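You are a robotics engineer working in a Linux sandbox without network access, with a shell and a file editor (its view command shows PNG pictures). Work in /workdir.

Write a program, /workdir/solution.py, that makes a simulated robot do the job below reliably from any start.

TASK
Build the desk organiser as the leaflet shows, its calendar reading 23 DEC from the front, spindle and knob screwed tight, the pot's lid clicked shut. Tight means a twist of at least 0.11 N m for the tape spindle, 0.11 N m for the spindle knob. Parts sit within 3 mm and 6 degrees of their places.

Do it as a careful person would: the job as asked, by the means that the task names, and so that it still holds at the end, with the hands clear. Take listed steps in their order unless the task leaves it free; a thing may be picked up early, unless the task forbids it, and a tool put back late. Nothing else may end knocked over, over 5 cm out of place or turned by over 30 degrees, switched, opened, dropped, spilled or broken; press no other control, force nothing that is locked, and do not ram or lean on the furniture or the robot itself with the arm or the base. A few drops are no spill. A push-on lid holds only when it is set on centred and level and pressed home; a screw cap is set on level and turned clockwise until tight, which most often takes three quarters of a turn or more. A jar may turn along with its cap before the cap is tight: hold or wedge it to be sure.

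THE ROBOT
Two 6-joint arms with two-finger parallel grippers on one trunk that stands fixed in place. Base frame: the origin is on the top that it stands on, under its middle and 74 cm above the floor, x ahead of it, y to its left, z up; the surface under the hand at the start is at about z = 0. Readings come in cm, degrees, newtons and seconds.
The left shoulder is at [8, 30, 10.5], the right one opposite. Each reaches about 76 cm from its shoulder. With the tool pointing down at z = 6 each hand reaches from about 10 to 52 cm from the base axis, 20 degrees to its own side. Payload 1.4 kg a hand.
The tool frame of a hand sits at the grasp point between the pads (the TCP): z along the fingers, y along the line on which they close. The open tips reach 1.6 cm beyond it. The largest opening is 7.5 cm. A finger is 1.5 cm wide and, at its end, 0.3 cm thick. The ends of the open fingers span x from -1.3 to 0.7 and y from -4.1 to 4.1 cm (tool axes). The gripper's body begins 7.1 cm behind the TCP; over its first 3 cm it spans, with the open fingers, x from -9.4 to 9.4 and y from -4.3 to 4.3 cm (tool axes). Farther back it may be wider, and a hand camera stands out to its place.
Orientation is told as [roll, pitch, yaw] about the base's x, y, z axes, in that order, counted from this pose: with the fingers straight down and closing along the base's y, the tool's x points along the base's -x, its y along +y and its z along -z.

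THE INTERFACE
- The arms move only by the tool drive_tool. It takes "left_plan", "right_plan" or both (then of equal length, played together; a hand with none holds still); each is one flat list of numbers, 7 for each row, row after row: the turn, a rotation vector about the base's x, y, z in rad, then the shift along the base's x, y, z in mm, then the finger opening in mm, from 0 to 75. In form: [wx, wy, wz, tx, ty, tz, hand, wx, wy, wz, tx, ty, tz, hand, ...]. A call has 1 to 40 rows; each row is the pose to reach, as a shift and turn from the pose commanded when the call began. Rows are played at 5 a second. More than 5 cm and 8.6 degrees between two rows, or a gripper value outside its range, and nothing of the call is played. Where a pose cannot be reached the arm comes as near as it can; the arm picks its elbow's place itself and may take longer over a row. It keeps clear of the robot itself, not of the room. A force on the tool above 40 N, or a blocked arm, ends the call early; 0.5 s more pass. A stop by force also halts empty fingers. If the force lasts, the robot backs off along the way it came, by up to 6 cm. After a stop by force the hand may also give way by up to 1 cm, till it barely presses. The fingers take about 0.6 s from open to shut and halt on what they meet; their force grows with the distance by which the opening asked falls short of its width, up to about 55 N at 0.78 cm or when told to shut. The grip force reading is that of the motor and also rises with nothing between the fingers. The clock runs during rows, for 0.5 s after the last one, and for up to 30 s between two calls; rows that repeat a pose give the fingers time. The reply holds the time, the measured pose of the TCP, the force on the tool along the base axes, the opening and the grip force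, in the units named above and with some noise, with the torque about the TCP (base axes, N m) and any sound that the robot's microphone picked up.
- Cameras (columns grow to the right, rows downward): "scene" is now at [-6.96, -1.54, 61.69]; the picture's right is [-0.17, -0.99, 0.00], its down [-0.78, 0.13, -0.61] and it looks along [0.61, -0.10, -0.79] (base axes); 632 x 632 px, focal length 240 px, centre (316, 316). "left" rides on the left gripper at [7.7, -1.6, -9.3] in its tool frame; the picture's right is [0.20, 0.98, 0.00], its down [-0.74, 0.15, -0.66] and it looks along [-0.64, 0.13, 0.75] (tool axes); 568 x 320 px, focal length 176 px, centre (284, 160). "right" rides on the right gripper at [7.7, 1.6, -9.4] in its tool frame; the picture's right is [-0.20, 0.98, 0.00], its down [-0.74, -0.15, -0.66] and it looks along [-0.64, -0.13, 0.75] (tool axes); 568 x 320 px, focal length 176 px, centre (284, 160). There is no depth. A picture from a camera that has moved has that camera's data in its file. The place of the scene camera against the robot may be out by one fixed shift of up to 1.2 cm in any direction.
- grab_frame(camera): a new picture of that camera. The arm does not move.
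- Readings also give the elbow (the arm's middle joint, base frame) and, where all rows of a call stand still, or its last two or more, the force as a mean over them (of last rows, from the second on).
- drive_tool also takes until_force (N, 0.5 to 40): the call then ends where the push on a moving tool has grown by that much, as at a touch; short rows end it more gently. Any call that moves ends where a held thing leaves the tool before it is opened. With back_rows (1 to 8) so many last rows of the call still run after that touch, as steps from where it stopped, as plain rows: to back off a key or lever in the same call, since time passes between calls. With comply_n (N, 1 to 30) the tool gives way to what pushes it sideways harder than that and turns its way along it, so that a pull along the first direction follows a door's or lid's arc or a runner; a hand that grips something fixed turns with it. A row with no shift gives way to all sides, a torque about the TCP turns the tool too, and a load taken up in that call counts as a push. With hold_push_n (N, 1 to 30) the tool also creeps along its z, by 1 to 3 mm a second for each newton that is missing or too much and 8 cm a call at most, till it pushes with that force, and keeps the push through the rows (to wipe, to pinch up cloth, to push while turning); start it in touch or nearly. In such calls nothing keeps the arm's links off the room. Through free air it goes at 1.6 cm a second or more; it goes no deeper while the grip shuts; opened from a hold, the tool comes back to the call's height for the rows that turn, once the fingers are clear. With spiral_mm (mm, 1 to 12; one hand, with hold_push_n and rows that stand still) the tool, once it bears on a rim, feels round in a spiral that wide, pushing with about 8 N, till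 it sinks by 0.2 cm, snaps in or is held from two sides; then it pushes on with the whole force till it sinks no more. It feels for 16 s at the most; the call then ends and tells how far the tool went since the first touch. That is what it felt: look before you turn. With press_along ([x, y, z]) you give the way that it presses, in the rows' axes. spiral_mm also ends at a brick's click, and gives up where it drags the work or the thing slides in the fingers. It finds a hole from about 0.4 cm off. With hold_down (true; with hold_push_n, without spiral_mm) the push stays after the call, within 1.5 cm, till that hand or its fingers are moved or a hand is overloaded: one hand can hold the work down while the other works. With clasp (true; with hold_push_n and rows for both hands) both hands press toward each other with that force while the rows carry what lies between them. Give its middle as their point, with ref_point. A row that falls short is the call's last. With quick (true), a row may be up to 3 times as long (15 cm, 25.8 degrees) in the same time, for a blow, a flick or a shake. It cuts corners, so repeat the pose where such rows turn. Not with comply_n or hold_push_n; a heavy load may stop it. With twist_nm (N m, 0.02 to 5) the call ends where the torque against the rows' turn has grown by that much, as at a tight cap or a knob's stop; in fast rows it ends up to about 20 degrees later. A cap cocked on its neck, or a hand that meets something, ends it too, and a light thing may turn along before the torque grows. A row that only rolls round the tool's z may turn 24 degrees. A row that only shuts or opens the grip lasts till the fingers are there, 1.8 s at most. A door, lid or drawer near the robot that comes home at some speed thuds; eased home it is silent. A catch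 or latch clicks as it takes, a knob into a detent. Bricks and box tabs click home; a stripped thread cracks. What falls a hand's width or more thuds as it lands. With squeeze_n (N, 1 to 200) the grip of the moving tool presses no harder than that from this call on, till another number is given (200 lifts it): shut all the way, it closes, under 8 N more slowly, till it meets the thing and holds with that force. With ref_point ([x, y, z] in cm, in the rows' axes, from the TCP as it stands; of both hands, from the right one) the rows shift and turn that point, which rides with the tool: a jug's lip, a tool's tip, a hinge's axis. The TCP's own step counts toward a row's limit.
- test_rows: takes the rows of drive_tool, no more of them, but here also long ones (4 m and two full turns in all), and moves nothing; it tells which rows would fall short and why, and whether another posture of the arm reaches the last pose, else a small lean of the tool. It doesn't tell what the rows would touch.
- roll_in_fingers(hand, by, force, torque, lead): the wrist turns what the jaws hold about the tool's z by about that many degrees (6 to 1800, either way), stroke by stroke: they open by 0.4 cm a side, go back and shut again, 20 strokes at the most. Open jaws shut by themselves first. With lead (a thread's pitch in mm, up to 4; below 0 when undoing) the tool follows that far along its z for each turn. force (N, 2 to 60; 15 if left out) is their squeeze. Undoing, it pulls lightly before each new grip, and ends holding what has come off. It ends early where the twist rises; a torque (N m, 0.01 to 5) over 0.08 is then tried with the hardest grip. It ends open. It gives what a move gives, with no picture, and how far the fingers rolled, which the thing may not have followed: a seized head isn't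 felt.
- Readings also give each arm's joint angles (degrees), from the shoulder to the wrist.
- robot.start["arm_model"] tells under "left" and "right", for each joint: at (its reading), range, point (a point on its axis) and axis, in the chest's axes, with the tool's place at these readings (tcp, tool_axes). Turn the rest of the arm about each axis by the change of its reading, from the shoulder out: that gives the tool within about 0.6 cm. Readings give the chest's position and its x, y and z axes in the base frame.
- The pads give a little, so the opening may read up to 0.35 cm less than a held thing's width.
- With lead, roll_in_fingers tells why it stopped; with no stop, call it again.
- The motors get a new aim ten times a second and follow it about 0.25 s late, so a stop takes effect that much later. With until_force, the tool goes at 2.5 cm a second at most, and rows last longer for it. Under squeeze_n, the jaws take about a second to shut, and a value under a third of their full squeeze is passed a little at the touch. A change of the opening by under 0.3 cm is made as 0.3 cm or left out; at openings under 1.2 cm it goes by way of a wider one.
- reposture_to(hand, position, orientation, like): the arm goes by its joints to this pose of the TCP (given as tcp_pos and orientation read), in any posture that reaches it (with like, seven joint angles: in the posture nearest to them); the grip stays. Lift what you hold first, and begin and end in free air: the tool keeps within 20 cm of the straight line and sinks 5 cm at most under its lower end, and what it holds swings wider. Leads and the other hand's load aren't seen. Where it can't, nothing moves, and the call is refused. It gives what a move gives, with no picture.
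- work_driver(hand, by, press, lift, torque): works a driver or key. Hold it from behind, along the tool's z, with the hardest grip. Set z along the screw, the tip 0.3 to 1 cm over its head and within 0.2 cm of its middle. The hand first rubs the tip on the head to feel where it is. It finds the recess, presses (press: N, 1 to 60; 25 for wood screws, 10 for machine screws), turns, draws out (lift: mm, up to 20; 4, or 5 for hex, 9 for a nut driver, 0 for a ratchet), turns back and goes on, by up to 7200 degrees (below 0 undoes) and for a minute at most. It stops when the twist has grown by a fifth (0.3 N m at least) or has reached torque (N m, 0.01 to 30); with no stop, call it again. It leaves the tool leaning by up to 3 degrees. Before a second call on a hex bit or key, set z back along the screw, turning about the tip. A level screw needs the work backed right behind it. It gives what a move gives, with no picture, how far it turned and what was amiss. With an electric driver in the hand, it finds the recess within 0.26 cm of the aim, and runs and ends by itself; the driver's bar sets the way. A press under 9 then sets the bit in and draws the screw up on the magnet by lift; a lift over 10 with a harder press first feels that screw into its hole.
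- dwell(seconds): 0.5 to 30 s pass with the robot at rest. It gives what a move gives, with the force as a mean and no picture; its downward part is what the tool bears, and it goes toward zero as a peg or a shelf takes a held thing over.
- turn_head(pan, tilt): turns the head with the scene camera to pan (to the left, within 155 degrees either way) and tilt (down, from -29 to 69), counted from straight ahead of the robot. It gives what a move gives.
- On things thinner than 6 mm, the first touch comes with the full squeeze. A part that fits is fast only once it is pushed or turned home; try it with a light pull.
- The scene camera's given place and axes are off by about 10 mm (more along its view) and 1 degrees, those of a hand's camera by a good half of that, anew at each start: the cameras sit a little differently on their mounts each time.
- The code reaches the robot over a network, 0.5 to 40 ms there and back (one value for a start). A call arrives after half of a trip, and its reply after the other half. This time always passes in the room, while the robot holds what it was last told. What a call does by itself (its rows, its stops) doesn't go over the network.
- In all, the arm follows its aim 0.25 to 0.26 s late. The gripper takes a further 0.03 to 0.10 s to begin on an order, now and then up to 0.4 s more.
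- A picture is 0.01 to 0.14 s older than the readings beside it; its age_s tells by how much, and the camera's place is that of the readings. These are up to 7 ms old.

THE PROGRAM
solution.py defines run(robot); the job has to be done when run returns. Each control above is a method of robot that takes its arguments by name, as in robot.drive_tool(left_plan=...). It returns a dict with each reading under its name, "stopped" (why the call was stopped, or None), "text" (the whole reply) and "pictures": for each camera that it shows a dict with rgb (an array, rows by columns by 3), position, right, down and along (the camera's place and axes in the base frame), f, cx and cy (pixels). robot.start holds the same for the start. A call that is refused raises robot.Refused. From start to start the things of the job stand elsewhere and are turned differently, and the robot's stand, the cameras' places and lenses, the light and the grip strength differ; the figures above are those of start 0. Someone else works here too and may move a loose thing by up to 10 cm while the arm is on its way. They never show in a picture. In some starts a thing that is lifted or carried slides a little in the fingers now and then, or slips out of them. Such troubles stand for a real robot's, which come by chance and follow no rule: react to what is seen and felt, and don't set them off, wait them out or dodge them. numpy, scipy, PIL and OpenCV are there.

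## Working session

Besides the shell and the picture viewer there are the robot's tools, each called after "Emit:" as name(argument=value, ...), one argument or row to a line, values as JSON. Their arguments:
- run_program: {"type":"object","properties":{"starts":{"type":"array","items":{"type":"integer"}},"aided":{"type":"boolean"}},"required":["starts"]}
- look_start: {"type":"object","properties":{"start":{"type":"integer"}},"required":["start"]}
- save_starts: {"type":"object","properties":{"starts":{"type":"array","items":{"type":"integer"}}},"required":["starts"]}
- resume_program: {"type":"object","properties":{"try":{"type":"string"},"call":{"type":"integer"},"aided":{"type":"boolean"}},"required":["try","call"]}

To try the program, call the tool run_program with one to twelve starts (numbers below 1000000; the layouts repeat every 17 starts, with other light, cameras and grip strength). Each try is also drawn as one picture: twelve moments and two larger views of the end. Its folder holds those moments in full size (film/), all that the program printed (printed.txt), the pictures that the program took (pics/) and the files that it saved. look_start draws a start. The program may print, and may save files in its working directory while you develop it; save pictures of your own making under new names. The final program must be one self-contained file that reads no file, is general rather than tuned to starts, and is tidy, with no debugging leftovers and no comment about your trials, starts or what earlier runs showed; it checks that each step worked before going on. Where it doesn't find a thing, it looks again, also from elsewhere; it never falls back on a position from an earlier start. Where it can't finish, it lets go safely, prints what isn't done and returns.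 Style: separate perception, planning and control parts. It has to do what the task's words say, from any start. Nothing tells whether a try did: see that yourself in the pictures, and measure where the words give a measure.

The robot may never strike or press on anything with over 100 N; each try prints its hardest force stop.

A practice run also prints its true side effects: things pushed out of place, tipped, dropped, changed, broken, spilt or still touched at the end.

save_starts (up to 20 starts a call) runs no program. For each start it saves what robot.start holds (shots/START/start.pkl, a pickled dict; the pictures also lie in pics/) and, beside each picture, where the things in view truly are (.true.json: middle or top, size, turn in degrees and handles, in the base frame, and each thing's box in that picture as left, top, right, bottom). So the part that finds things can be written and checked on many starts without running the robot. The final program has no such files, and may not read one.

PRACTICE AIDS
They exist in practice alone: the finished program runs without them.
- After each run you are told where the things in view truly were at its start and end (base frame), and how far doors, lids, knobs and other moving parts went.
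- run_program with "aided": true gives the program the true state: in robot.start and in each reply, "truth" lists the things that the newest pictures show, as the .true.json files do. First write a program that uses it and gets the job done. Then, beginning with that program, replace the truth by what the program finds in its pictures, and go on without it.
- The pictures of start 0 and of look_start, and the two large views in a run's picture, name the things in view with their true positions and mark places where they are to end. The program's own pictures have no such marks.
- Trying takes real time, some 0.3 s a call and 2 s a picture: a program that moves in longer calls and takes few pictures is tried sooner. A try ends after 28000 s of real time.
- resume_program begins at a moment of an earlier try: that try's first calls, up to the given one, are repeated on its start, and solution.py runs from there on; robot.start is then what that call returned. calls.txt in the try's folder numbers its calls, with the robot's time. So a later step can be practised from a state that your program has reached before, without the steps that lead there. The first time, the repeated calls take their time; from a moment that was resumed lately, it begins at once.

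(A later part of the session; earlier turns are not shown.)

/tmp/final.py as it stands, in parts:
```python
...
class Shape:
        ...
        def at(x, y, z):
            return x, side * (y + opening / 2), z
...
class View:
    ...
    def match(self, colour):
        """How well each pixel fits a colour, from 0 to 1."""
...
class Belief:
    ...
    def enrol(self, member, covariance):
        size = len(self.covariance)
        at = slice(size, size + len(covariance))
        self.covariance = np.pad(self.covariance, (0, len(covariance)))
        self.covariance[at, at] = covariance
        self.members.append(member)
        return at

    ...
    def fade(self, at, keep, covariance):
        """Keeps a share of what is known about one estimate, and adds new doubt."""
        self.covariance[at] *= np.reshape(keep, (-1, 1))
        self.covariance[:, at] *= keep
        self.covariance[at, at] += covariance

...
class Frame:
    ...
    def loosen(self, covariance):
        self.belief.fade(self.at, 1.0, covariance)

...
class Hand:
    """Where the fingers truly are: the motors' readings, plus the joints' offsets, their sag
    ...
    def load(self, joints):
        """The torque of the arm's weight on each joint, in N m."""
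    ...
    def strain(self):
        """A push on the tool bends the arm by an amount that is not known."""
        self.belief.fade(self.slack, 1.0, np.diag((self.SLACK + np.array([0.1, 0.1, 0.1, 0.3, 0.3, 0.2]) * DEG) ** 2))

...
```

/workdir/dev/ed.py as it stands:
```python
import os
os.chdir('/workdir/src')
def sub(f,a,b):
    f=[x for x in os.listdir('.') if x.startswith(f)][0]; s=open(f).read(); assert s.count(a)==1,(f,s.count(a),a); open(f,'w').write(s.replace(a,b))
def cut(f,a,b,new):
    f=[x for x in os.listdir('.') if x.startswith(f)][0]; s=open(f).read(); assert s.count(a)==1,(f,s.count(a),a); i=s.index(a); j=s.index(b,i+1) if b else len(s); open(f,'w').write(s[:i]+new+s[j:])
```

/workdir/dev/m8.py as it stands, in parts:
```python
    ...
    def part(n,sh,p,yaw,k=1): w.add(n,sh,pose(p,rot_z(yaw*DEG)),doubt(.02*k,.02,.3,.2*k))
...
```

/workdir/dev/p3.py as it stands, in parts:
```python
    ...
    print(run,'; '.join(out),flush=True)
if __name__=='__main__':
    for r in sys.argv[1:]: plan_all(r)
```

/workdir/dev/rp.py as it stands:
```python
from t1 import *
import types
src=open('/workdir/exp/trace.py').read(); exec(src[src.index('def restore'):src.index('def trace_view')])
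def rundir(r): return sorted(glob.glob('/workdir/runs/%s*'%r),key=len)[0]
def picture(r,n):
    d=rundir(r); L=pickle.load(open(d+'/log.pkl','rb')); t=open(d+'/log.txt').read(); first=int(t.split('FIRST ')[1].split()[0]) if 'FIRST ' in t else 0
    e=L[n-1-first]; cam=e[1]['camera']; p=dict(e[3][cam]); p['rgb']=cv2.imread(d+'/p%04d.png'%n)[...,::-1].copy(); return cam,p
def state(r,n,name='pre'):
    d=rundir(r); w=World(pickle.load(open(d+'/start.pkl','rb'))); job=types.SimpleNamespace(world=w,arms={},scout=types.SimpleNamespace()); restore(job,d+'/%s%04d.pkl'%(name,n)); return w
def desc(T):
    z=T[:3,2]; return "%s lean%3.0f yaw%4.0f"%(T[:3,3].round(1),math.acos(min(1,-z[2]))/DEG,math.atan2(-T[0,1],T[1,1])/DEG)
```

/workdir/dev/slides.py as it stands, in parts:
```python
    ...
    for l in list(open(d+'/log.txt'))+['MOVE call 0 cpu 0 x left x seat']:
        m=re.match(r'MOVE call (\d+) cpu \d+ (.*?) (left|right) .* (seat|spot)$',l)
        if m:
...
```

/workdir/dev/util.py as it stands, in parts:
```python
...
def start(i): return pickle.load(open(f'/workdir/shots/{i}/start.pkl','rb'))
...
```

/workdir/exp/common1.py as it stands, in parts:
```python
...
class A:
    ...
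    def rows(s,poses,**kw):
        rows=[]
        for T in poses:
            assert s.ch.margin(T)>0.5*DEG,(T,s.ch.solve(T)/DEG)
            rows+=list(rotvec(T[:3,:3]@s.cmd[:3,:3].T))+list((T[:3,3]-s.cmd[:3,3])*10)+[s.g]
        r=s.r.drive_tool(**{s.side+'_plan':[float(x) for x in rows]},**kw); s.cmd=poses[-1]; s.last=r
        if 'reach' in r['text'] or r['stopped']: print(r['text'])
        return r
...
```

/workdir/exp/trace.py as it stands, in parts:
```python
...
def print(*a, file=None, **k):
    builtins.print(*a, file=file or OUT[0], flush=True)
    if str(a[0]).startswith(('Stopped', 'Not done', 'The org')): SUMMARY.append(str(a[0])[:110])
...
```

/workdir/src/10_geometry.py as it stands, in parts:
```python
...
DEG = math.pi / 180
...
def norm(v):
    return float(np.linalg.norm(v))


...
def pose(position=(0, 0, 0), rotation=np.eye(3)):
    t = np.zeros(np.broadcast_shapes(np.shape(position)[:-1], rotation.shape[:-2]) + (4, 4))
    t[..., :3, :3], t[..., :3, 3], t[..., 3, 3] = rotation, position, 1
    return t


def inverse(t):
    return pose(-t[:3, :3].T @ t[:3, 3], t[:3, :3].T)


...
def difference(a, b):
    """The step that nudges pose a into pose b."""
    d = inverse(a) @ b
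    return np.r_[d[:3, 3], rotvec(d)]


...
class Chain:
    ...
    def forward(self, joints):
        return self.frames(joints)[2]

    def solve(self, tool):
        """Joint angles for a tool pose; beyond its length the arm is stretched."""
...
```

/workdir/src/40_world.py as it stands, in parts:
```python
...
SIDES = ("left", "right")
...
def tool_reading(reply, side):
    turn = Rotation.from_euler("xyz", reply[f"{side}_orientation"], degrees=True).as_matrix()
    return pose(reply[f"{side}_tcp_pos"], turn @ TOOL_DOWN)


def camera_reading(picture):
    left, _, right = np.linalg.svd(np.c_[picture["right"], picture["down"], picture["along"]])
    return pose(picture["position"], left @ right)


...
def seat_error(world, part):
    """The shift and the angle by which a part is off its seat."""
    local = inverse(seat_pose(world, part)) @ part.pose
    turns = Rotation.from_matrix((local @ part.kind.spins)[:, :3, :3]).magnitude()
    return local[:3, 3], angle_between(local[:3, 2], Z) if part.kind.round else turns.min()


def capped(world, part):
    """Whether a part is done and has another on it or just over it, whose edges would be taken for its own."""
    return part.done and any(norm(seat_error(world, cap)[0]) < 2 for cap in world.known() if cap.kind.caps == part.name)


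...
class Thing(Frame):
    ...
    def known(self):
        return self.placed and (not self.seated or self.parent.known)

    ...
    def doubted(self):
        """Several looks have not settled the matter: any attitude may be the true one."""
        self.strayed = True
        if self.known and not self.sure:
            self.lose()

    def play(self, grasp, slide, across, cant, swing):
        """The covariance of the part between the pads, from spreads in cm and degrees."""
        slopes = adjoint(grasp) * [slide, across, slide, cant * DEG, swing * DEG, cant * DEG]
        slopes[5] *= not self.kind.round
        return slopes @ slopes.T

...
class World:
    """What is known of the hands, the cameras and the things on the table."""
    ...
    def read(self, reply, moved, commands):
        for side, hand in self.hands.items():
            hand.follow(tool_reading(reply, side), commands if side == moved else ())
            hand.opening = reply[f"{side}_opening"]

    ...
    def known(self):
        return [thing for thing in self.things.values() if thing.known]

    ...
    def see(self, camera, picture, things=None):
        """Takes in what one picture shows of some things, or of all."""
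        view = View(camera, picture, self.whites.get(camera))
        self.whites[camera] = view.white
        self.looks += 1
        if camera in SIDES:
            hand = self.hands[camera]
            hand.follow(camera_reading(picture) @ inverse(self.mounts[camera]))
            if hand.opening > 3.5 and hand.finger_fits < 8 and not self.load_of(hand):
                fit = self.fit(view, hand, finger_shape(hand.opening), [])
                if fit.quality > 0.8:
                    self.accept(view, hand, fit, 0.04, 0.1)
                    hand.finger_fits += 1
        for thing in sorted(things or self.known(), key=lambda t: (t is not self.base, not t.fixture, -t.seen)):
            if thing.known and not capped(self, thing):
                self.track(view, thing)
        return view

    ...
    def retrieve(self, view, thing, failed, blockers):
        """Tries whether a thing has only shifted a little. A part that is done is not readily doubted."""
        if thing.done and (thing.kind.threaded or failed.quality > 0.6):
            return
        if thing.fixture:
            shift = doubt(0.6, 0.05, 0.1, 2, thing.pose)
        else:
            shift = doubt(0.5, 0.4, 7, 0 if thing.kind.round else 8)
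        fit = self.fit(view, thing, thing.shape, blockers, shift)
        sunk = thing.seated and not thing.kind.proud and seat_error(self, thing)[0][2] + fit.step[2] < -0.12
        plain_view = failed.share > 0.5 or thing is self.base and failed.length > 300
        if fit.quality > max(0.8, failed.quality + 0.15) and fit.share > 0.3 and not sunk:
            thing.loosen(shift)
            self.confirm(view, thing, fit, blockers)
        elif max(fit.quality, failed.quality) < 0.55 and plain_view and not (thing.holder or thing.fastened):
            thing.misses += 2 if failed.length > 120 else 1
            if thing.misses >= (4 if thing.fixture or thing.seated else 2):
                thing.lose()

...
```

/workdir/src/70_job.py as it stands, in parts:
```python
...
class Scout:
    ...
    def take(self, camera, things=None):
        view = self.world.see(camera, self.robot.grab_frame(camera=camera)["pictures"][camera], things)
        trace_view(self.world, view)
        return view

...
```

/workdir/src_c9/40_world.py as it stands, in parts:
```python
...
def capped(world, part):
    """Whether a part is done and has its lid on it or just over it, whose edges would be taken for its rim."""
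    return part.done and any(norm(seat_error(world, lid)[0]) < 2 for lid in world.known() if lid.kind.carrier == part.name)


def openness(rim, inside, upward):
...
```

```bash
cd /workdir; L=runs/031_start145/log.txt; awk '/MOVE call.*teal divider/{f=1} f{print; n++} /MOVE call.*orange divider/{exit}' $L | grep "look " | awk '{printf "%s %s; ", $2,$3}'; cat dev/g9.py
```

```text
212 left; 217 scene; 218 left; 220 scene; 221 left; 232 scene; 233 left; 236 scene; 237 left; 247 scene; 248 left; 251 scene; 252 left; 263 scene; 264 left; 267 scene; 268 left; 279 scene; 280 left; 284 scene; 285 left; 287 scene; 288 left; 297 scene; 298 left; 301 scene; 302 left; 310 scene; 311 left; 315 left; from rp import *
# g9.py RUN part from to: the part's seat error and fits over the pictures of a run
np.set_printoptions(precision=2,suppress=True,linewidth=200)
run,name,a,b=sys.argv[1],sys.argv[2],int(sys.argv[3]),int(sys.argv[4])
for f in sorted(glob.glob(rundir(run)+'/pre*.pkl')):
    n=int(f[-8:-4])
    if not a<=n<=b: continue
    w=state(run,n); cam,p=picture(run,n); t=w.things[name]; e=seat_error(w,t)[0]
    v=w.see(cam,p,[w.base]); bl=w.blockers(v,t); f=w.fit(v,t,t.shape,bl); g=w.fit(v,t,t.shape,bl,doubt(.5,.4,7,0))
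    print(n,cam[0],'seated'*t.seated,e,'q %.2f len %.0f share %.2f'%(f.quality,f.length,f.share),f.step[:3],'wide q %.2f sh %.2f'%(g.quality,g.share),g.step[:3])
```

```bash
cd /workdir; cat > dev/fails.py <<'E'
import glob,re,sys,os,numpy as np
def vec(s): return np.array(s.split(),float)
for d in sorted(sum((glob.glob('/workdir/runs/%s*'%p) for p in sys.argv[1:]),[])):
    if not os.path.exists(d+'/log.txt'): continue
    cur=None; rows=[]; last=None
    for l in open(d+'/log.txt'):
        m=re.match(r'MOVE call (\d+) cpu \d+ (.*?) (left|right) ',l)
        if m:
            if m[2]!=cur and rows and not rows[0][0]: print(d[14:],cur,side,' | '.join('%s pred %s seen %s'%('OK' if r[0] else 'no',r[1][:2],r[2][:2]) for r in rows))
            if m[2]!=cur: rows=[]
            cur=m[2]; side=m[3]
        m=re.match(r'  (probe [\d.]+|rubbed|slid) \[(.*)\]',l)
        if m: last=vec(m[2])
        m=re.match(r'  down (True|False) \[(.*)\]',l)
        if m: rows.append((m[1]=='True',last,vec(m[2])))
E
python3 dev/fails.py 023 028 029 030 031 | cut -c1-330
```

```text
023_start37 teal divider left no pred [0.22 0.09] seen [0.33 0.2 ] | OK pred [ 0.01 -0.13] seen [0.68 0.14]
023_start37 teal cube right no pred [0.16 0.05] seen [0.34 0.1 ] | no pred [0.14 0.15] seen [0.35 0.18] | OK pred [-0.14 -0.11] seen [ 0.08 -0.06] | OK pred [-0.   -0.08] seen [-0.05 -0.01]
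023_start37 month bar left no pred [0.19 0.09] seen [0.36 0.17] | OK pred [ 0.08 -0.08] seen [0.22 0.01]
023_start44 teal divider left no pred [0.25 0.06] seen [0.39 0.25] | OK pred [-0.04 -0.19] seen [0.05 0.02]
023_start44 orange divider left no pred [0.3  0.04] seen [0.43 0.32] | no pred [0.22 0.08] seen [0.4 0.2] | no pred [0.42 0.03] seen [0.54 0.27] | OK pred [-0.01 -0.12] seen [0.12 0.05]
023_start44 orange cube right no pred [-0.11  0.09] seen [-0.24  0.21] | no pred [ 0.27 -0.31] seen [ 0.3  -0.28] | OK pred [ 0.02 -0.04] seen [ 0.03 -0.02]
023_start87 teal divider left no pred [0.43 0.36] seen [0.34 0.23] | OK pred [0.09 0.03] seen [-0.08 -0.08]
023_start87 white divider left no pred [ 0.43 -0.04] seen [ 0.3 -0.2] | OK pred [0.1  0.04] seen [-0.03 -0.05]
023_start87 orange cube right no pred [-0.27  0.03] seen [-0.25 -0.04] | OK pred [-0.02 -0.  ] seen [ 0.07 -0.04]
023_start96 teal divider left no pred [0.23 0.13] seen [0.3 0.3] | OK pred [-0.04 -0.1 ] seen [0.03 0.03]
023_start96 yellow divider left no pred [0.15 0.18] seen [0.21 0.26] | OK pred [ 0.02 -0.04] seen [0.13 0.03]
023_start96 white divider left no pred [0.43 0.1 ] seen [0.54 0.14] | OK pred [-0.06 -0.13] seen [ 0.05 -0.04]
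023_start98 teal divider left no pred [0.3  0.05] seen [ 0.22 -0.05] | OK pred [-0.04 -0.03] seen [-0.11 -0.04]
023_start98 orange cube right no pred [-0.11 -0.05] seen [-0.07 -0.1 ] | OK pred [-0.   -0.04] seen [ 0.06 -0.09]
023_start99 teal divider left no pred [0.19 0.09] seen [0.34 0.19] | no pred [0.2  0.04] seen [0.3  0.18] | no pred [0.34 0.26] seen [0.35 0.44] | OK pred [-0.03 -0.11] seen [-0.    0.02]
028_start119 orange cube right no pred [-0.24 -0.03] seen [-0.26 -0.04] | OK pred [-0.01 -0.07] seen [ 0.   -0.06]
028_start122 teal divider left no pred [0.19 0.21] seen [0.08 0.19] | OK pred [0.03 0.06] seen [0.53 0.1 ]
028_start122 teal cube right no pred [-0.19  0.3 ] seen [-0.24  0.38] | OK pred [-0.02 -0.02] seen [-0.06  0.01]
028_start125 month bar left no pred [0.22 0.1 ] seen [ 0.32 -0.02] | OK pred [0.05 0.06] seen [ 0.11 -0.07]
028_start136 orange cube right no pred [-0.34  0.09] seen [-0.32  0.06] | OK pred [-0.    0.01] seen [ 0.08 -0.04]
028_start136 teal cup right no pred [0.03 0.06] seen [-0.15 -0.12] | OK pred [-0.05 -0.06] seen [-0.05 -0.14]
029_start137 white divider left no pred [-38.92  11.85] seen [-38.9   12.03] | OK pred [-38.49  11.62] seen [-38.51  11.78]
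030_start120 orange cube right no pred [-0.21  0.01] seen [-0.27 -0.08] | OK pred [0.04 0.07] seen [0.04 0.01]
030_start137 teal divider left no pred [0.27 0.18] seen [0.15 0.18] | OK pred [0.08 0.1 ] seen [-0.03 -0.  ]
030_start137 orange divider left no pred [-0.    0.01] seen [-0.08 -0.06] | OK pred [0.07 0.01] seen [-0.02 -0.06]
031_start145 teal divider left no pred [0.1  0.06] seen [0.32 0.24] | no pred [0.24 0.08] seen [0.46 0.28] | no pred [0.11 0.01] seen [0.28 0.19] | no pred [0.23 0.25] seen [0.42 0.46] | no pred [0.33 0.12] seen [0.44 0.37] | OK pred [-0.06 -0.19] seen [0.12 0.05]
031_start145 yellow divider left no pred [0.37 0.15] seen [0.6  0.29] | no pred [0.39 0.02] seen [0.6 0.2] | no pred [0.4  0.12] seen [0.63 0.27] | OK pred [-0.1  -0.13] seen [0.12 0.06]
031_start145 teal cube left no pred [0.12 0.15] seen [0.31 0.42] | OK pred [-0.04 -0.16] seen [0.15 0.05]
031_start149 month bar left no pred [0.24 0.19] seen [0.51 0.26] | no pred [0.14 0.08] seen [0.43 0.1 ] | OK pred [-0.12 -0.06] seen [0.14 0.01]
031_start160 white divider left no pred [0.4 0. ] seen [ 0.33 -0.21] | OK pred [0.08 0.11] seen [ 0.01 -0.05]
```

```bash
cd /workdir/dev; export OMP_NUM_THREADS=1; cat lib.py | head -20; cat > seg.py <<'E'
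"""Replays the looks and moves of insertions with a slower second slack state, and gives the innovations."""
from rp import *
import re
np.set_printoptions(precision=3,suppress=True,linewidth=200)
CFG=dict(sd=np.zeros(6),scale=12.0)
_follow,_bend,_slopes,_correct=Hand.follow,Hand.bend,Hand.slopes,Hand.correct
class Drift:
    def __init__(s,belief,hand):
        s.hand=hand; s.v=np.zeros(6); s.at=belief.enrol(s,np.diag(CFG['sd']**2+1e-16))
    def correct(s,step): s.v=s.v+step; s.hand.correct(0.0)
def follow(self,tool,commands=()):
    before=self.joints; _follow(self,tool,commands); d=getattr(self,'drift',None)
    if d:
        m=abs(self.joints-before); keep=np.exp(-(m+0.3*m.max())/(CFG['scale']*DEG)); d.v=d.v*keep
        self.belief.fade(d.at,keep,np.diag(CFG['sd']**2*(1-keep**2))); self.correct(0.0)
def bend(self,load): d=getattr(self,'drift',None); return _bend(self,load)+(d.v if d else 0)
def slopes(self):
    s=_slopes(self); d=getattr(self,'drift',None)
    if d: s[:,d.at]=s[:,self.at.start:self.at.start+6]
    return s
Hand.follow,Hand.bend,Hand.slopes=follow,bend,slopes
def segments(d):
    out=[]; cur=None
    for l in open(d+'/log.txt'):
        m=re.match(r'MOVE call (\d+) cpu \d+ (.*?) (left|right) .* (seat|spot)$',l)
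        if m: cur=dict(name=m[2],side=m[3],looks=[],on=False) if m[4]=='seat' else None
        if not cur: continue
        if l.startswith('  merits'): cur['on']=True
        m=re.match(r'  look (\d+) (\w+)',l)
        if m and cur['on'] and int(m[1]) not in cur['looks']: cur['looks'].append(int(m[1]))
        if 'SETBACK' in l: cur=None
        elif l.startswith('  down'): cur['ok']='True' in l; out.append(cur); cur=None
    return out
def replay(run,seg,L):
    looks=seg['looks']; w=state(run,looks[0]); side=seg['side']; hand=w.hands[side]; part=w.things[seg['name']]
    hand.drift=Drift(w.belief,hand); per=2 if part.kind.slots else 1
    if len(looks)!=3*per: return None
    cmd=None; out=[]
    for n in range(looks[0],looks[-1]+1):
        name,kw,rep,_=L[n-1]
        if name=='grab_frame':
            k=looks.index(n); cmd=pickle.load(open(rundir(run)+'/pre%04d.pkl'%n,'rb'))['arms'][side][0]
            if k%per==0:
                if k==2*per: hand.strain()
                if k: part.loosen(part.play(inverse(part.local),0.05,0.01,0.3,1.0))
                out.append(seat_error(w,part)[0])
            cam,p=picture(run,n); w.see(cam,p,[w.base,part] if cam=='scene' else None)
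            if k%per==per-1: out.append(seat_error(w,part)[0])
        else:
            plan=np.reshape(kw[side+'_plan'],(-1,7)); o=hand.chain.forward(cmd)
            rows=hand.chain.solve(pose(o[:3,3]+plan[:,3:6]/10,Rotation.from_rotvec(plan[:,:3]).as_matrix()@o[:3,:3]))
            w.read(rep,side,rows); cmd=rows[-1]
    return np.array(out)
if __name__=='__main__':
    variants=eval(sys.argv[1]); res={}
    for d in sorted(sum((glob.glob('/workdir/runs/%s*'%p) for p in sys.argv[3:]),[])):
        run=os.path.basename(d); L=pickle.load(open(d+'/log.pkl','rb'))
        for i,seg in enumerate(segments(d)):
            if not any(k in seg['name'] for k in ('divider','cube','bar','cup','pot')): continue
            r=[]
            for sd,scale in variants:
                CFG.update(sd=np.array(sd)*DEG*np.ones(6),scale=scale); r.append(replay(run,seg,L))
            if r[0] is not None: res[run,seg['name'],seg['side'],seg['ok']]=np.array(r)
    pickle.dump((variants,res),open(sys.argv[2],'wb'))
E
sed -i '1a import os' seg.py; time python3 seg.py '[(0,12),(0.1,12),(0.2,12)]' /tmp/s0.pkl 031_start145; python3 -c "
import pickle,numpy as np
np.set_printoptions(precision=2,suppress=True,linewidth=200)
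v,r=pickle.load(open('/tmp/s0.pkl','rb'))
for k,a in r.items(): print(k[1:],*[(x[1::2]-x[::2])[:,:2].ravel() for x in a])
"
```

```text
import sys,glob
trace=trace_lag=trace_view=trace_move=lambda *a:None
exec('\n'.join(open(f).read() for f in sorted(glob.glob('/workdir/src/*.py'))))
from util import *
np.set_printoptions(precision=3,suppress=True,linewidth=200)
def cam_pose(p):
    u,_,vt=np.linalg.svd(np.c_[p['right'],p['down'],p['along']]); return pose(p['position'],u@vt)
def read_pose(r,s): return pose(r[s+'_tcp_pos'],Rotation.from_euler('xyz',r[s+'_orientation'],degrees=True).as_matrix()@TOOL_DOWN)
def overlay(view,fits,k=2,gam=.75):
    a=up((255*(view.rgb/255.)**gam).astype('u1'),k)
    for F in fits:
        if not hasattr(F,'probe'): continue
        uv=view.project(apply(F.place,F.probe.local))
        for (x,y),ok in zip(uv,F.agrees): cv2.circle(a,(int((x+.5)*k*4),int((y+.5)*k*4)),3,(0,255,0) if ok else (255,0,0),-1,cv2.LINE_AA,2)
    return a
def grid(name,ims,cols):
    H=max(a.shape[0] for a in ims); W=max(a.shape[1] for a in ims)
    ims=[np.pad(a,((0,H-a.shape[0]),(0,W-a.shape[1]),(0,0))) for a in ims]
    while len(ims)%cols: ims.append(ims[0]*0)
    save(name,np.vstack([np.hstack(ims[i:i+cols]) for i in range(0,len(ims),cols)]))
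('teal divider', 'left', False) [0.18 0.26 0.2  0.22 0.11 0.25] [0.17 0.26 0.21 0.21 0.12 0.25] [0.17 0.26 0.21 0.2  0.12 0.25]
('orange divider', 'left', True) [0.3  0.18 0.15 0.2  0.2  0.18] [0.29 0.18 0.15 0.21 0.2  0.17] [0.29 0.17 0.14 0.21 0.2  0.16]
('yellow divider', 'left', False) [0.3  0.2  0.18 0.22 0.22 0.15] [0.3  0.19 0.18 0.23 0.23 0.14] [0.3  0.19 0.18 0.23 0.24 0.13]
('white divider', 'left', True) [0.32 0.24 0.19 0.16 0.2  0.11] [0.32 0.24 0.19 0.17 0.21 0.11] [0.32 0.24 0.19 0.19 0.22 0.1 ]
('teal cube', 'left', False) [0.22 0.21 0.22 0.14 0.19 0.27] [0.22 0.21 0.23 0.15 0.19 0.27] [0.22 0.21 0.22 0.15 0.19 0.27]
('orange cube', 'right', True) [-0.01 -0.    0.04  0.06  0.04  0.02] [-0.01 -0.    0.04  0.06  0.04  0.02] [-0.01 -0.    0.04  0.05  0.03  0.02]
('month bar', 'left', True) [0.18 0.22 0.29 0.07 0.24 0.18] [0.18 0.23 0.3  0.06 0.25 0.17] [0.19 0.23 0.3  0.05 0.25 0.16]
('pot', 'right', True) [-0.05  0.01  0.05  0.04  0.06  0.01] [-0.05  0.02  0.06  0.04  0.05 -0.  ] [-0.05  0.02  0.06  0.04  0.05 -0.01]
('teal cup', 'right', True) [ 0.02  0.02 -0.05 -0.01  0.05  0.04] [ 0.03  0.02 -0.06 -0.01  0.04  0.05] [ 0.03  0.02 -0.07 -0.01  0.04  0.05]
('orange cup', 'right', True) [0.02 0.03 0.   0.04 0.02 0.01] [ 0.03  0.03 -0.    0.04  0.01  0.01] [ 0.03  0.03 -0.01  0.04  0.01  0.01]
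('yellow cup', 'right', True) [ 0.02  0.04 -0.01  0.03  0.04 -0.01] [ 0.02  0.03 -0.02  0.04  0.04 -0.  ] [ 0.03  0.03 -0.02  0.04  0.04 -0.  ]
real	0m19.060s
user	0m18.683s
sys	0m0.384s
```

```bash
cd /workdir/dev; export OMP_NUM_THREADS=1; cat > v3.py <<'E'
from rp import *
np.set_printoptions(precision=3,suppress=True,linewidth=200)
for run in sys.argv[1:]:
    d=rundir(run); L=pickle.load(open(d+'/log.pkl','rb')); w=World(pickle.load(open(d+'/start.pkl','rb')))
    for side in SIDES:
        D=[];E=[]; last=None
        for name,kw,rep,pics in L:
            if name=='drive_tool': last=tool_reading(rep,side)
            elif kw['camera']==side:
                c=camera_reading(pics[side])@inverse(w.mounts[side]); D.append(difference(last,c)/[1,1,1,DEG,DEG,DEG])
        D=np.array(D); print(run,side,len(D),np.median(D,0),D.std(0))
print(L[2][2].keys(), L[2][3])
E
python3 v3.py 031_start145 031_start149 023_start44 023_start87 031_start146 | cut -c1-400
```

```text
031_start145 left 54 [-0.153  0.236  0.028 -0.046 -0.063  0.015] [0.097 0.074 0.031 0.045 0.052 0.039]
031_start145 right 98 [ 0.025 -0.016  0.015 -0.039  0.033 -0.051] [0.038 0.038 0.016 0.054 0.063 0.03 ]
031_start149 left 42 [-0.235 -0.035  0.042 -0.026  0.01  -0.051] [0.085 0.112 0.03  0.035 0.035 0.032]
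031_start149 right 86 [ 0.028  0.009 -0.017  0.055 -0.017  0.026] [0.037 0.028 0.016 0.036 0.031 0.035]
023_start44 left 37 [-0.012  0.255 -0.002 -0.128 -0.1   -0.036] [0.079 0.121 0.023 0.042 0.082 0.03 ]
023_start44 right 97 [ 0.029 -0.008  0.012 -0.104  0.094 -0.014] [0.029 0.03  0.022 0.073 0.083 0.033]
023_start87 left 42 [ 0.112 -0.177 -0.006  0.049  0.097  0.037] [0.109 0.068 0.025 0.046 0.07  0.032]
023_start87 right 84 [-0.014  0.001  0.011  0.    -0.049 -0.026] [0.029 0.03  0.018 0.07  0.076 0.03 ]
031_start146 left 30 [-0.059 -0.204 -0.02  -0.006 -0.1   -0.003] [0.045 0.1   0.029 0.05  0.056 0.04 ]
031_start146 right 89 [ 0.002  0.024 -0.013 -0.107  0.039  0.016] [0.032 0.04  0.017 0.068 0.059 0.032]
dict_keys(['stopped', 'text', 'taken']) {'left': {'position': array([19.42, 37.7 , 25.41]), 'right': array([-0.726,  0.687, -0.03 ]), 'down': array([0.43 , 0.488, 0.759]), 'along': array([ 0.537,  0.538, -0.65 ]), 'f': 175.5, 'cx': 284.0, 'cy': 160.0, 'age_s': 0.093}}
```

```bash
cd /workdir/dev; export OMP_NUM_THREADS=1; cat > v4.py <<'E'
from rp import *
np.set_printoptions(precision=3,suppress=True,linewidth=200)
for run in sys.argv[1:]:
    d=rundir(run); L=pickle.load(open(d+'/log.pkl','rb')); st=pickle.load(open(d+'/start.pkl','rb')); w=World(st)
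    for side in SIDES:
        T=[tool_reading(st,side)];C=[camera_reading(st['pictures'][side])]; last=None
        for name,kw,rep,pics in L:
            if name=='drive_tool': last=tool_reading(rep,side)
            elif kw['camera']==side: T.append(last); C.append(camera_reading(pics[side]))
        T=np.array(T);C=np.array(C); y=(C-T)[:,:3,3].ravel()
        A=np.concatenate([T[:,:3,:3],np.tile(np.eye(3),(len(T),1,1))],2).reshape(-1,6)
        x=np.linalg.lstsq(A,y)[0]; r=(y-A@x).reshape(-1,3)
        A2=np.concatenate([A.reshape(-1,3,6),-np.cross(np.eye(3)[None],(C[:,:3,3]-w.hands[side].chain.foot)[:,None])],2).reshape(-1,9)
        x2=np.linalg.lstsq(A2,y)[0]; r2=(y-A2@x2).reshape(-1,3)
        print(run,side,'mount',x[:3],'shift',x[3:],'res',r.std(0),'start',r[0],'| turn',x2[6:]/DEG,r2.std(0))
    print(st['arm_model']['left']['point'][0],st['arm_model']['right']['point'][0],st['chest position'])
E
python3 v4.py 031_start145 031_start149 023_start44 023_start87 031_start146 | cut -c1-400
```

```text
031_start145 left mount [ 7.798 -1.617 -9.285] shift [ 0.032 -0.167  0.074] res [0.021 0.02  0.016] start [-0.    -0.011 -0.001] | turn [-0.001 -0.058  0.011] [0.021 0.02  0.015]
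031_start145 right mount [ 7.633  1.581 -9.201] shift [ 0.043 -0.004  0.055] res [0.016 0.017 0.014] start [0.008 0.016 0.003] | turn [-0.006  0.021  0.01 ] [0.016 0.017 0.014]
[6.0, 30.0, -4.09] [6.0, -30.0, -4.09] [0.01, -0.02, 10.5]
031_start149 left mount [ 7.749 -1.602 -9.34 ] shift [-0.136 -0.119  0.059] res [0.017 0.017 0.019] start [0.015 0.021 0.026] | turn [-0.001  0.012  0.003] [0.017 0.018 0.019]
031_start149 right mount [ 7.746  1.609 -9.347] shift [ 0.021 -0.039  0.045] res [0.016 0.019 0.015] start [ 0.016  0.005 -0.012] | turn [ 0.003 -0.027 -0.003] [0.016 0.019 0.014]
[6.0, 30.0, -4.09] [6.0, -30.0, -4.09] [-0.01, -0.0, 10.51]
023_start44 left mount [ 7.748 -1.601 -9.34 ] shift [ 0.127 -0.115  0.064] res [0.017 0.014 0.016] start [-0.009  0.013 -0.017] | turn [ 0.013 -0.011 -0.01 ] [0.017 0.014 0.015]
023_start44 right mount [ 7.749  1.607 -9.341] shift [0.035 0.023 0.048] res [0.016 0.016 0.015] start [ 0.003 -0.004 -0.006] | turn [ 0.025 -0.005 -0.003] [0.016 0.016 0.014]
[6.0, 30.0, -4.09] [6.0, -30.0, -4.09] [0.01, 0.01, 10.49]
023_start87 left mount [ 7.748 -1.607 -9.34 ] shift [-0.01   0.144  0.045] res [0.016 0.016 0.013] start [-0.002  0.011  0.002] | turn [-0.014  0.045  0.   ] [0.016 0.016 0.011]
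023_start87 right mount [ 7.747  1.608 -9.33 ] shift [-0.039  0.006  0.048] res [0.015 0.015 0.014] start [0.014 0.009 0.012] | turn [-0.006  0.012  0.018] [0.015 0.015 0.014]
[6.0, 30.0, -4.09] [6.0, -30.0, -4.09] [0.02, -0.0, 10.51]
031_start146 left mount [ 7.741 -1.611 -9.376] shift [-0.118  0.081  0.012] res [0.02  0.015 0.02 ] start [0.017 0.012 0.017] | turn [ 0.006 -0.05  -0.003] [0.02  0.015 0.019]
031_start146 right mount [ 7.751  1.606 -9.341] shift [-0.028 -0.025  0.041] res [0.015 0.015 0.017] start [ 0.008  0.025 -0.019] | turn [ 0.002 -0.013 -0.005] [0.015 0.015 0.016]
[6.0, 30.0, -4.09] [6.0, -30.0, -4.09] [0.01, 0.0, 10.51]
```

```bash
cd /workdir/dev; export OMP_NUM_THREADS=1; cat > v5.py <<'E'
from rp import *
np.set_printoptions(precision=3,suppress=True,linewidth=200)
R=[];Q=[];S=[]
for d in sorted(glob.glob('/workdir/runs/03[01]*')+glob.glob('/workdir/runs/028*')):
    L=pickle.load(open(d+'/log.pkl','rb')); st=pickle.load(open(d+'/start.pkl','rb'))
    for side in SIDES:
        T=[];C=[];N=[]; last=None
        for n,(name,kw,rep,pics) in enumerate(L):
            if name=='drive_tool': last=tool_reading(rep,side)
            elif kw['camera']==side: T.append(last); C.append(camera_reading(pics[side])); N.append(n+1)
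        T=np.array(T);C=np.array(C); y=(C-T)[:,:3,3].ravel()
        A=np.concatenate([T[:,:3,:3],np.tile(np.eye(3),(len(T),1,1))],2).reshape(-1,6)
        x=np.linalg.lstsq(A,y)[0]; r=np.linalg.norm((y-A@x).reshape(-1,3),axis=1)
        M=Rotation.from_matrix(T[:,:3,:3].swapaxes(1,2)@C[:,:3,:3]); q=(M.mean().inv()*M).magnitude()/DEG
        R+=list(r);Q+=list(q); S.append(x[3:])
        for i in np.nonzero((r>0.1)|(q>0.35))[0]: print(d[14:],side,N[i],r[i].round(2),q[i].round(2))
print(np.percentile(R,[50,90,99,100]),np.percentile(Q,[50,90,99,100])); S=np.array(S); print(np.linalg.norm(S[::2,:2],axis=1),np.linalg.norm(S[1::2,:2],axis=1))
print(rep.keys() if name=='drive_tool' else '', [e[2] for e in L if e[0]=='grab_frame'][0])
E
python3 v5.py | cut -c1-600 | tail -30
```

```text
028_start132 left 200 0.12 0.2
028_start140 left 297 0.03 0.35
030_start120 left 203 0.11 0.17
031_start145 left 298 0.11 0.13
[0.025 0.041 0.057 0.123] [0.073 0.124 0.177 0.352]
[0.154 0.138 0.13  0.124 0.174 0.138 0.149 0.103 0.121 0.162 0.126 0.154 0.14  0.128 0.122 0.169 0.143 0.124 0.113 0.182 0.154 0.147 0.174 0.119 0.171 0.142 0.132] [0.038 0.035 0.034 0.032 0.046 0.034 0.038 0.028 0.029 0.044 0.032 0.042 0.035 0.031 0.032 0.043 0.038 0.031 0.032 0.044 0.039 0.037 0.043 0.03  0.044 0.038 0.035]
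dict_keys(['stopped', 'text', 'clock', 'left_tcp_pos', 'left_orientation', 'left_wrist_force', 'left_torque', 'left_opening', 'left_gripper_force', 'left_joint angles', 'left_elbow', 'right_tcp_pos', 'right_orientation', 'right_wrist_force', 'right_torque', 'right_opening', 'right_gripper_force', 'right_joint angles', 'right_elbow', "right joints allow a turn about the tool's z of", 'chest position', 'chest axes', 'head pan, tilt']) {'stopped': None, 'text': 'taken', 'taken': ''}
```

```bash
cd /workdir/dev; export OMP_NUM_THREADS=1; python3 seg.py '[(0,12)]' /tmp/s_old.pkl 031_start14[5-9] 031_start160; cat > e204.py <<'E'
from ed import *
sub('40', """            hand.follow(camera_reading(picture) @ inverse(self.mounts[camera]))
""", "")
E
python3 e204.py; python3 seg.py '[(0,12),(0.07,12),(0.15,12)]' /tmp/s_new.pkl 031_start14[5-9] 031_start160; cat > segs.py <<'E'
import pickle,numpy as np,sys
np.set_printoptions(precision=3,suppress=True,linewidth=200)
for f in sys.argv[1:]:
    v,r=pickle.load(open(f,'rb'))
    for side in ('left','right'):
        A=np.array([a for k,a in r.items() if k[2]==side]); I=A[:,:,1::2]-A[:,:,::2]
        for i,x in enumerate(v): print(f,side,len(A),x,'rms xy innovation per look',np.sqrt((I[:,i,:,:2]**2).sum(-1).mean(0)),'z',np.sqrt((I[:,i,:,2]**2).mean(0)))
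E
python3 segs.py /tmp/s_old.pkl /tmp/s_new.pkl
```

```text
/tmp/s_old.pkl left 33 (0, 12) rms xy innovation per look [0.253 0.184 0.179] z [0.107 0.058 0.084]
/tmp/s_old.pkl right 33 (0, 12) rms xy innovation per look [0.086 0.061 0.07 ] z [0.06  0.029 0.025]
/tmp/s_new.pkl left 33 (0, 12) rms xy innovation per look [0.203 0.093 0.115] z [0.103 0.037 0.084]
/tmp/s_new.pkl left 33 (0.07, 12) rms xy innovation per look [0.209 0.087 0.111] z [0.102 0.039 0.081]
/tmp/s_new.pkl left 33 (0.15, 12) rms xy innovation per look [0.222 0.071 0.108] z [0.105 0.042 0.077]
/tmp/s_new.pkl right 33 (0, 12) rms xy innovation per look [0.088 0.051 0.066] z [0.056 0.026 0.026]
/tmp/s_new.pkl right 33 (0.07, 12) rms xy innovation per look [0.089 0.047 0.062] z [0.059 0.025 0.027]
/tmp/s_new.pkl right 33 (0.15, 12) rms xy innovation per look [0.092 0.044 0.058] z [0.06  0.026 0.027]
```

```bash
cd /workdir/dev; export OMP_NUM_THREADS=1; cp ../src_c9/25_kit.py ../src/25_kit.py; cat > e205.py <<'E'
from ed import *
sub('40', """    \"\"\"Whether a part is done and has another on it or just over it, whose edges would be taken for its own.\"\"\"
    return part.done and any(norm(seat_error(world, cap)[0]) < 2 for cap in world.known() if cap.kind.caps == part.name)
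""", """    \"\"\"Whether a part is done and has its lid on it or just over it, whose edges would be taken for its rim.\"\"\"
    lids = [thing for thing in world.known() if thing.kind.carrier == part.name]
    return part.done and any(norm(seat_error(world, lid)[0]) < 2 for lid in lids)
""")
sub('40', """        \"\"\"Tries whether a thing has only shifted a little. A part that is done is not readily doubted.\"\"\"
        if thing.done and (thing.kind.threaded or failed.quality > 0.6):
""", """        \"\"\"Tries whether a thing has only shifted a little. A part that is done is not readily doubted,
        and one that is fastened or sits on the spindle cannot shift.\"\"\"
        if thing.done and (thing.fastened or thing.kind.threaded or failed.quality > 0.6):
""")
E
python3 e205.py; cd ..; ./mk.sh 'CLOCK=1900; MAXSET=10'; cd dev; cat > v6.py <<'E'
from rp import *
w=state('031_start151',475); t=w.things['spindle']; print(t.done,seat_error(w,t))
cam,p=picture('031_start151',475); v=w.see(cam,p); print(t.done,seat_error(w,t))
E
python3 v6.py
```

```text
True (array([-0.6  ,  0.245, -0.255]), 0.1257892472624351)
True (array([-0.619,  0.261, -0.247]), 0.12866371133931442)
```

```bash
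cd /workdir/dev; export OMP_NUM_THREADS=1; cat > v6.py <<'E'
from rp import *
for f in sorted(glob.glob(rundir('031_start151')+'/pre04[5-7]*.pkl')):
    n=int(f[-8:-4])
    if n>475: break
    w=state('031_start151',n); t=w.things['spindle']; a=seat_error(w,t)[0]
    cam,p=picture('031_start151',n); v=w.see(cam,p); print(n,t.done,t.fastened,a,seat_error(w,t)[0])
E
python3 v6.py
```

```text
451 True True [ 0.016 -0.031  0.029] [ 0.016 -0.031  0.029]
456 True True [ 0.016 -0.031  0.029] [ 0.016 -0.031  0.029]
458 True True [ 0.016 -0.031  0.029] [ 0.016 -0.031  0.029]
460 True True [ 0.016 -0.031  0.029] [ 0.016 -0.031  0.029]
465 True True [ 0.165  0.001 -0.218] [ 0.165  0.001 -0.218]
467 True True [ 0.165  0.001 -0.217] [-0.197  0.047 -0.37 ]
473 True True [-0.193  0.059 -0.37 ] [-0.599  0.242 -0.256]
475 True True [-0.6    0.245 -0.255] [-0.619  0.261 -0.247]
```

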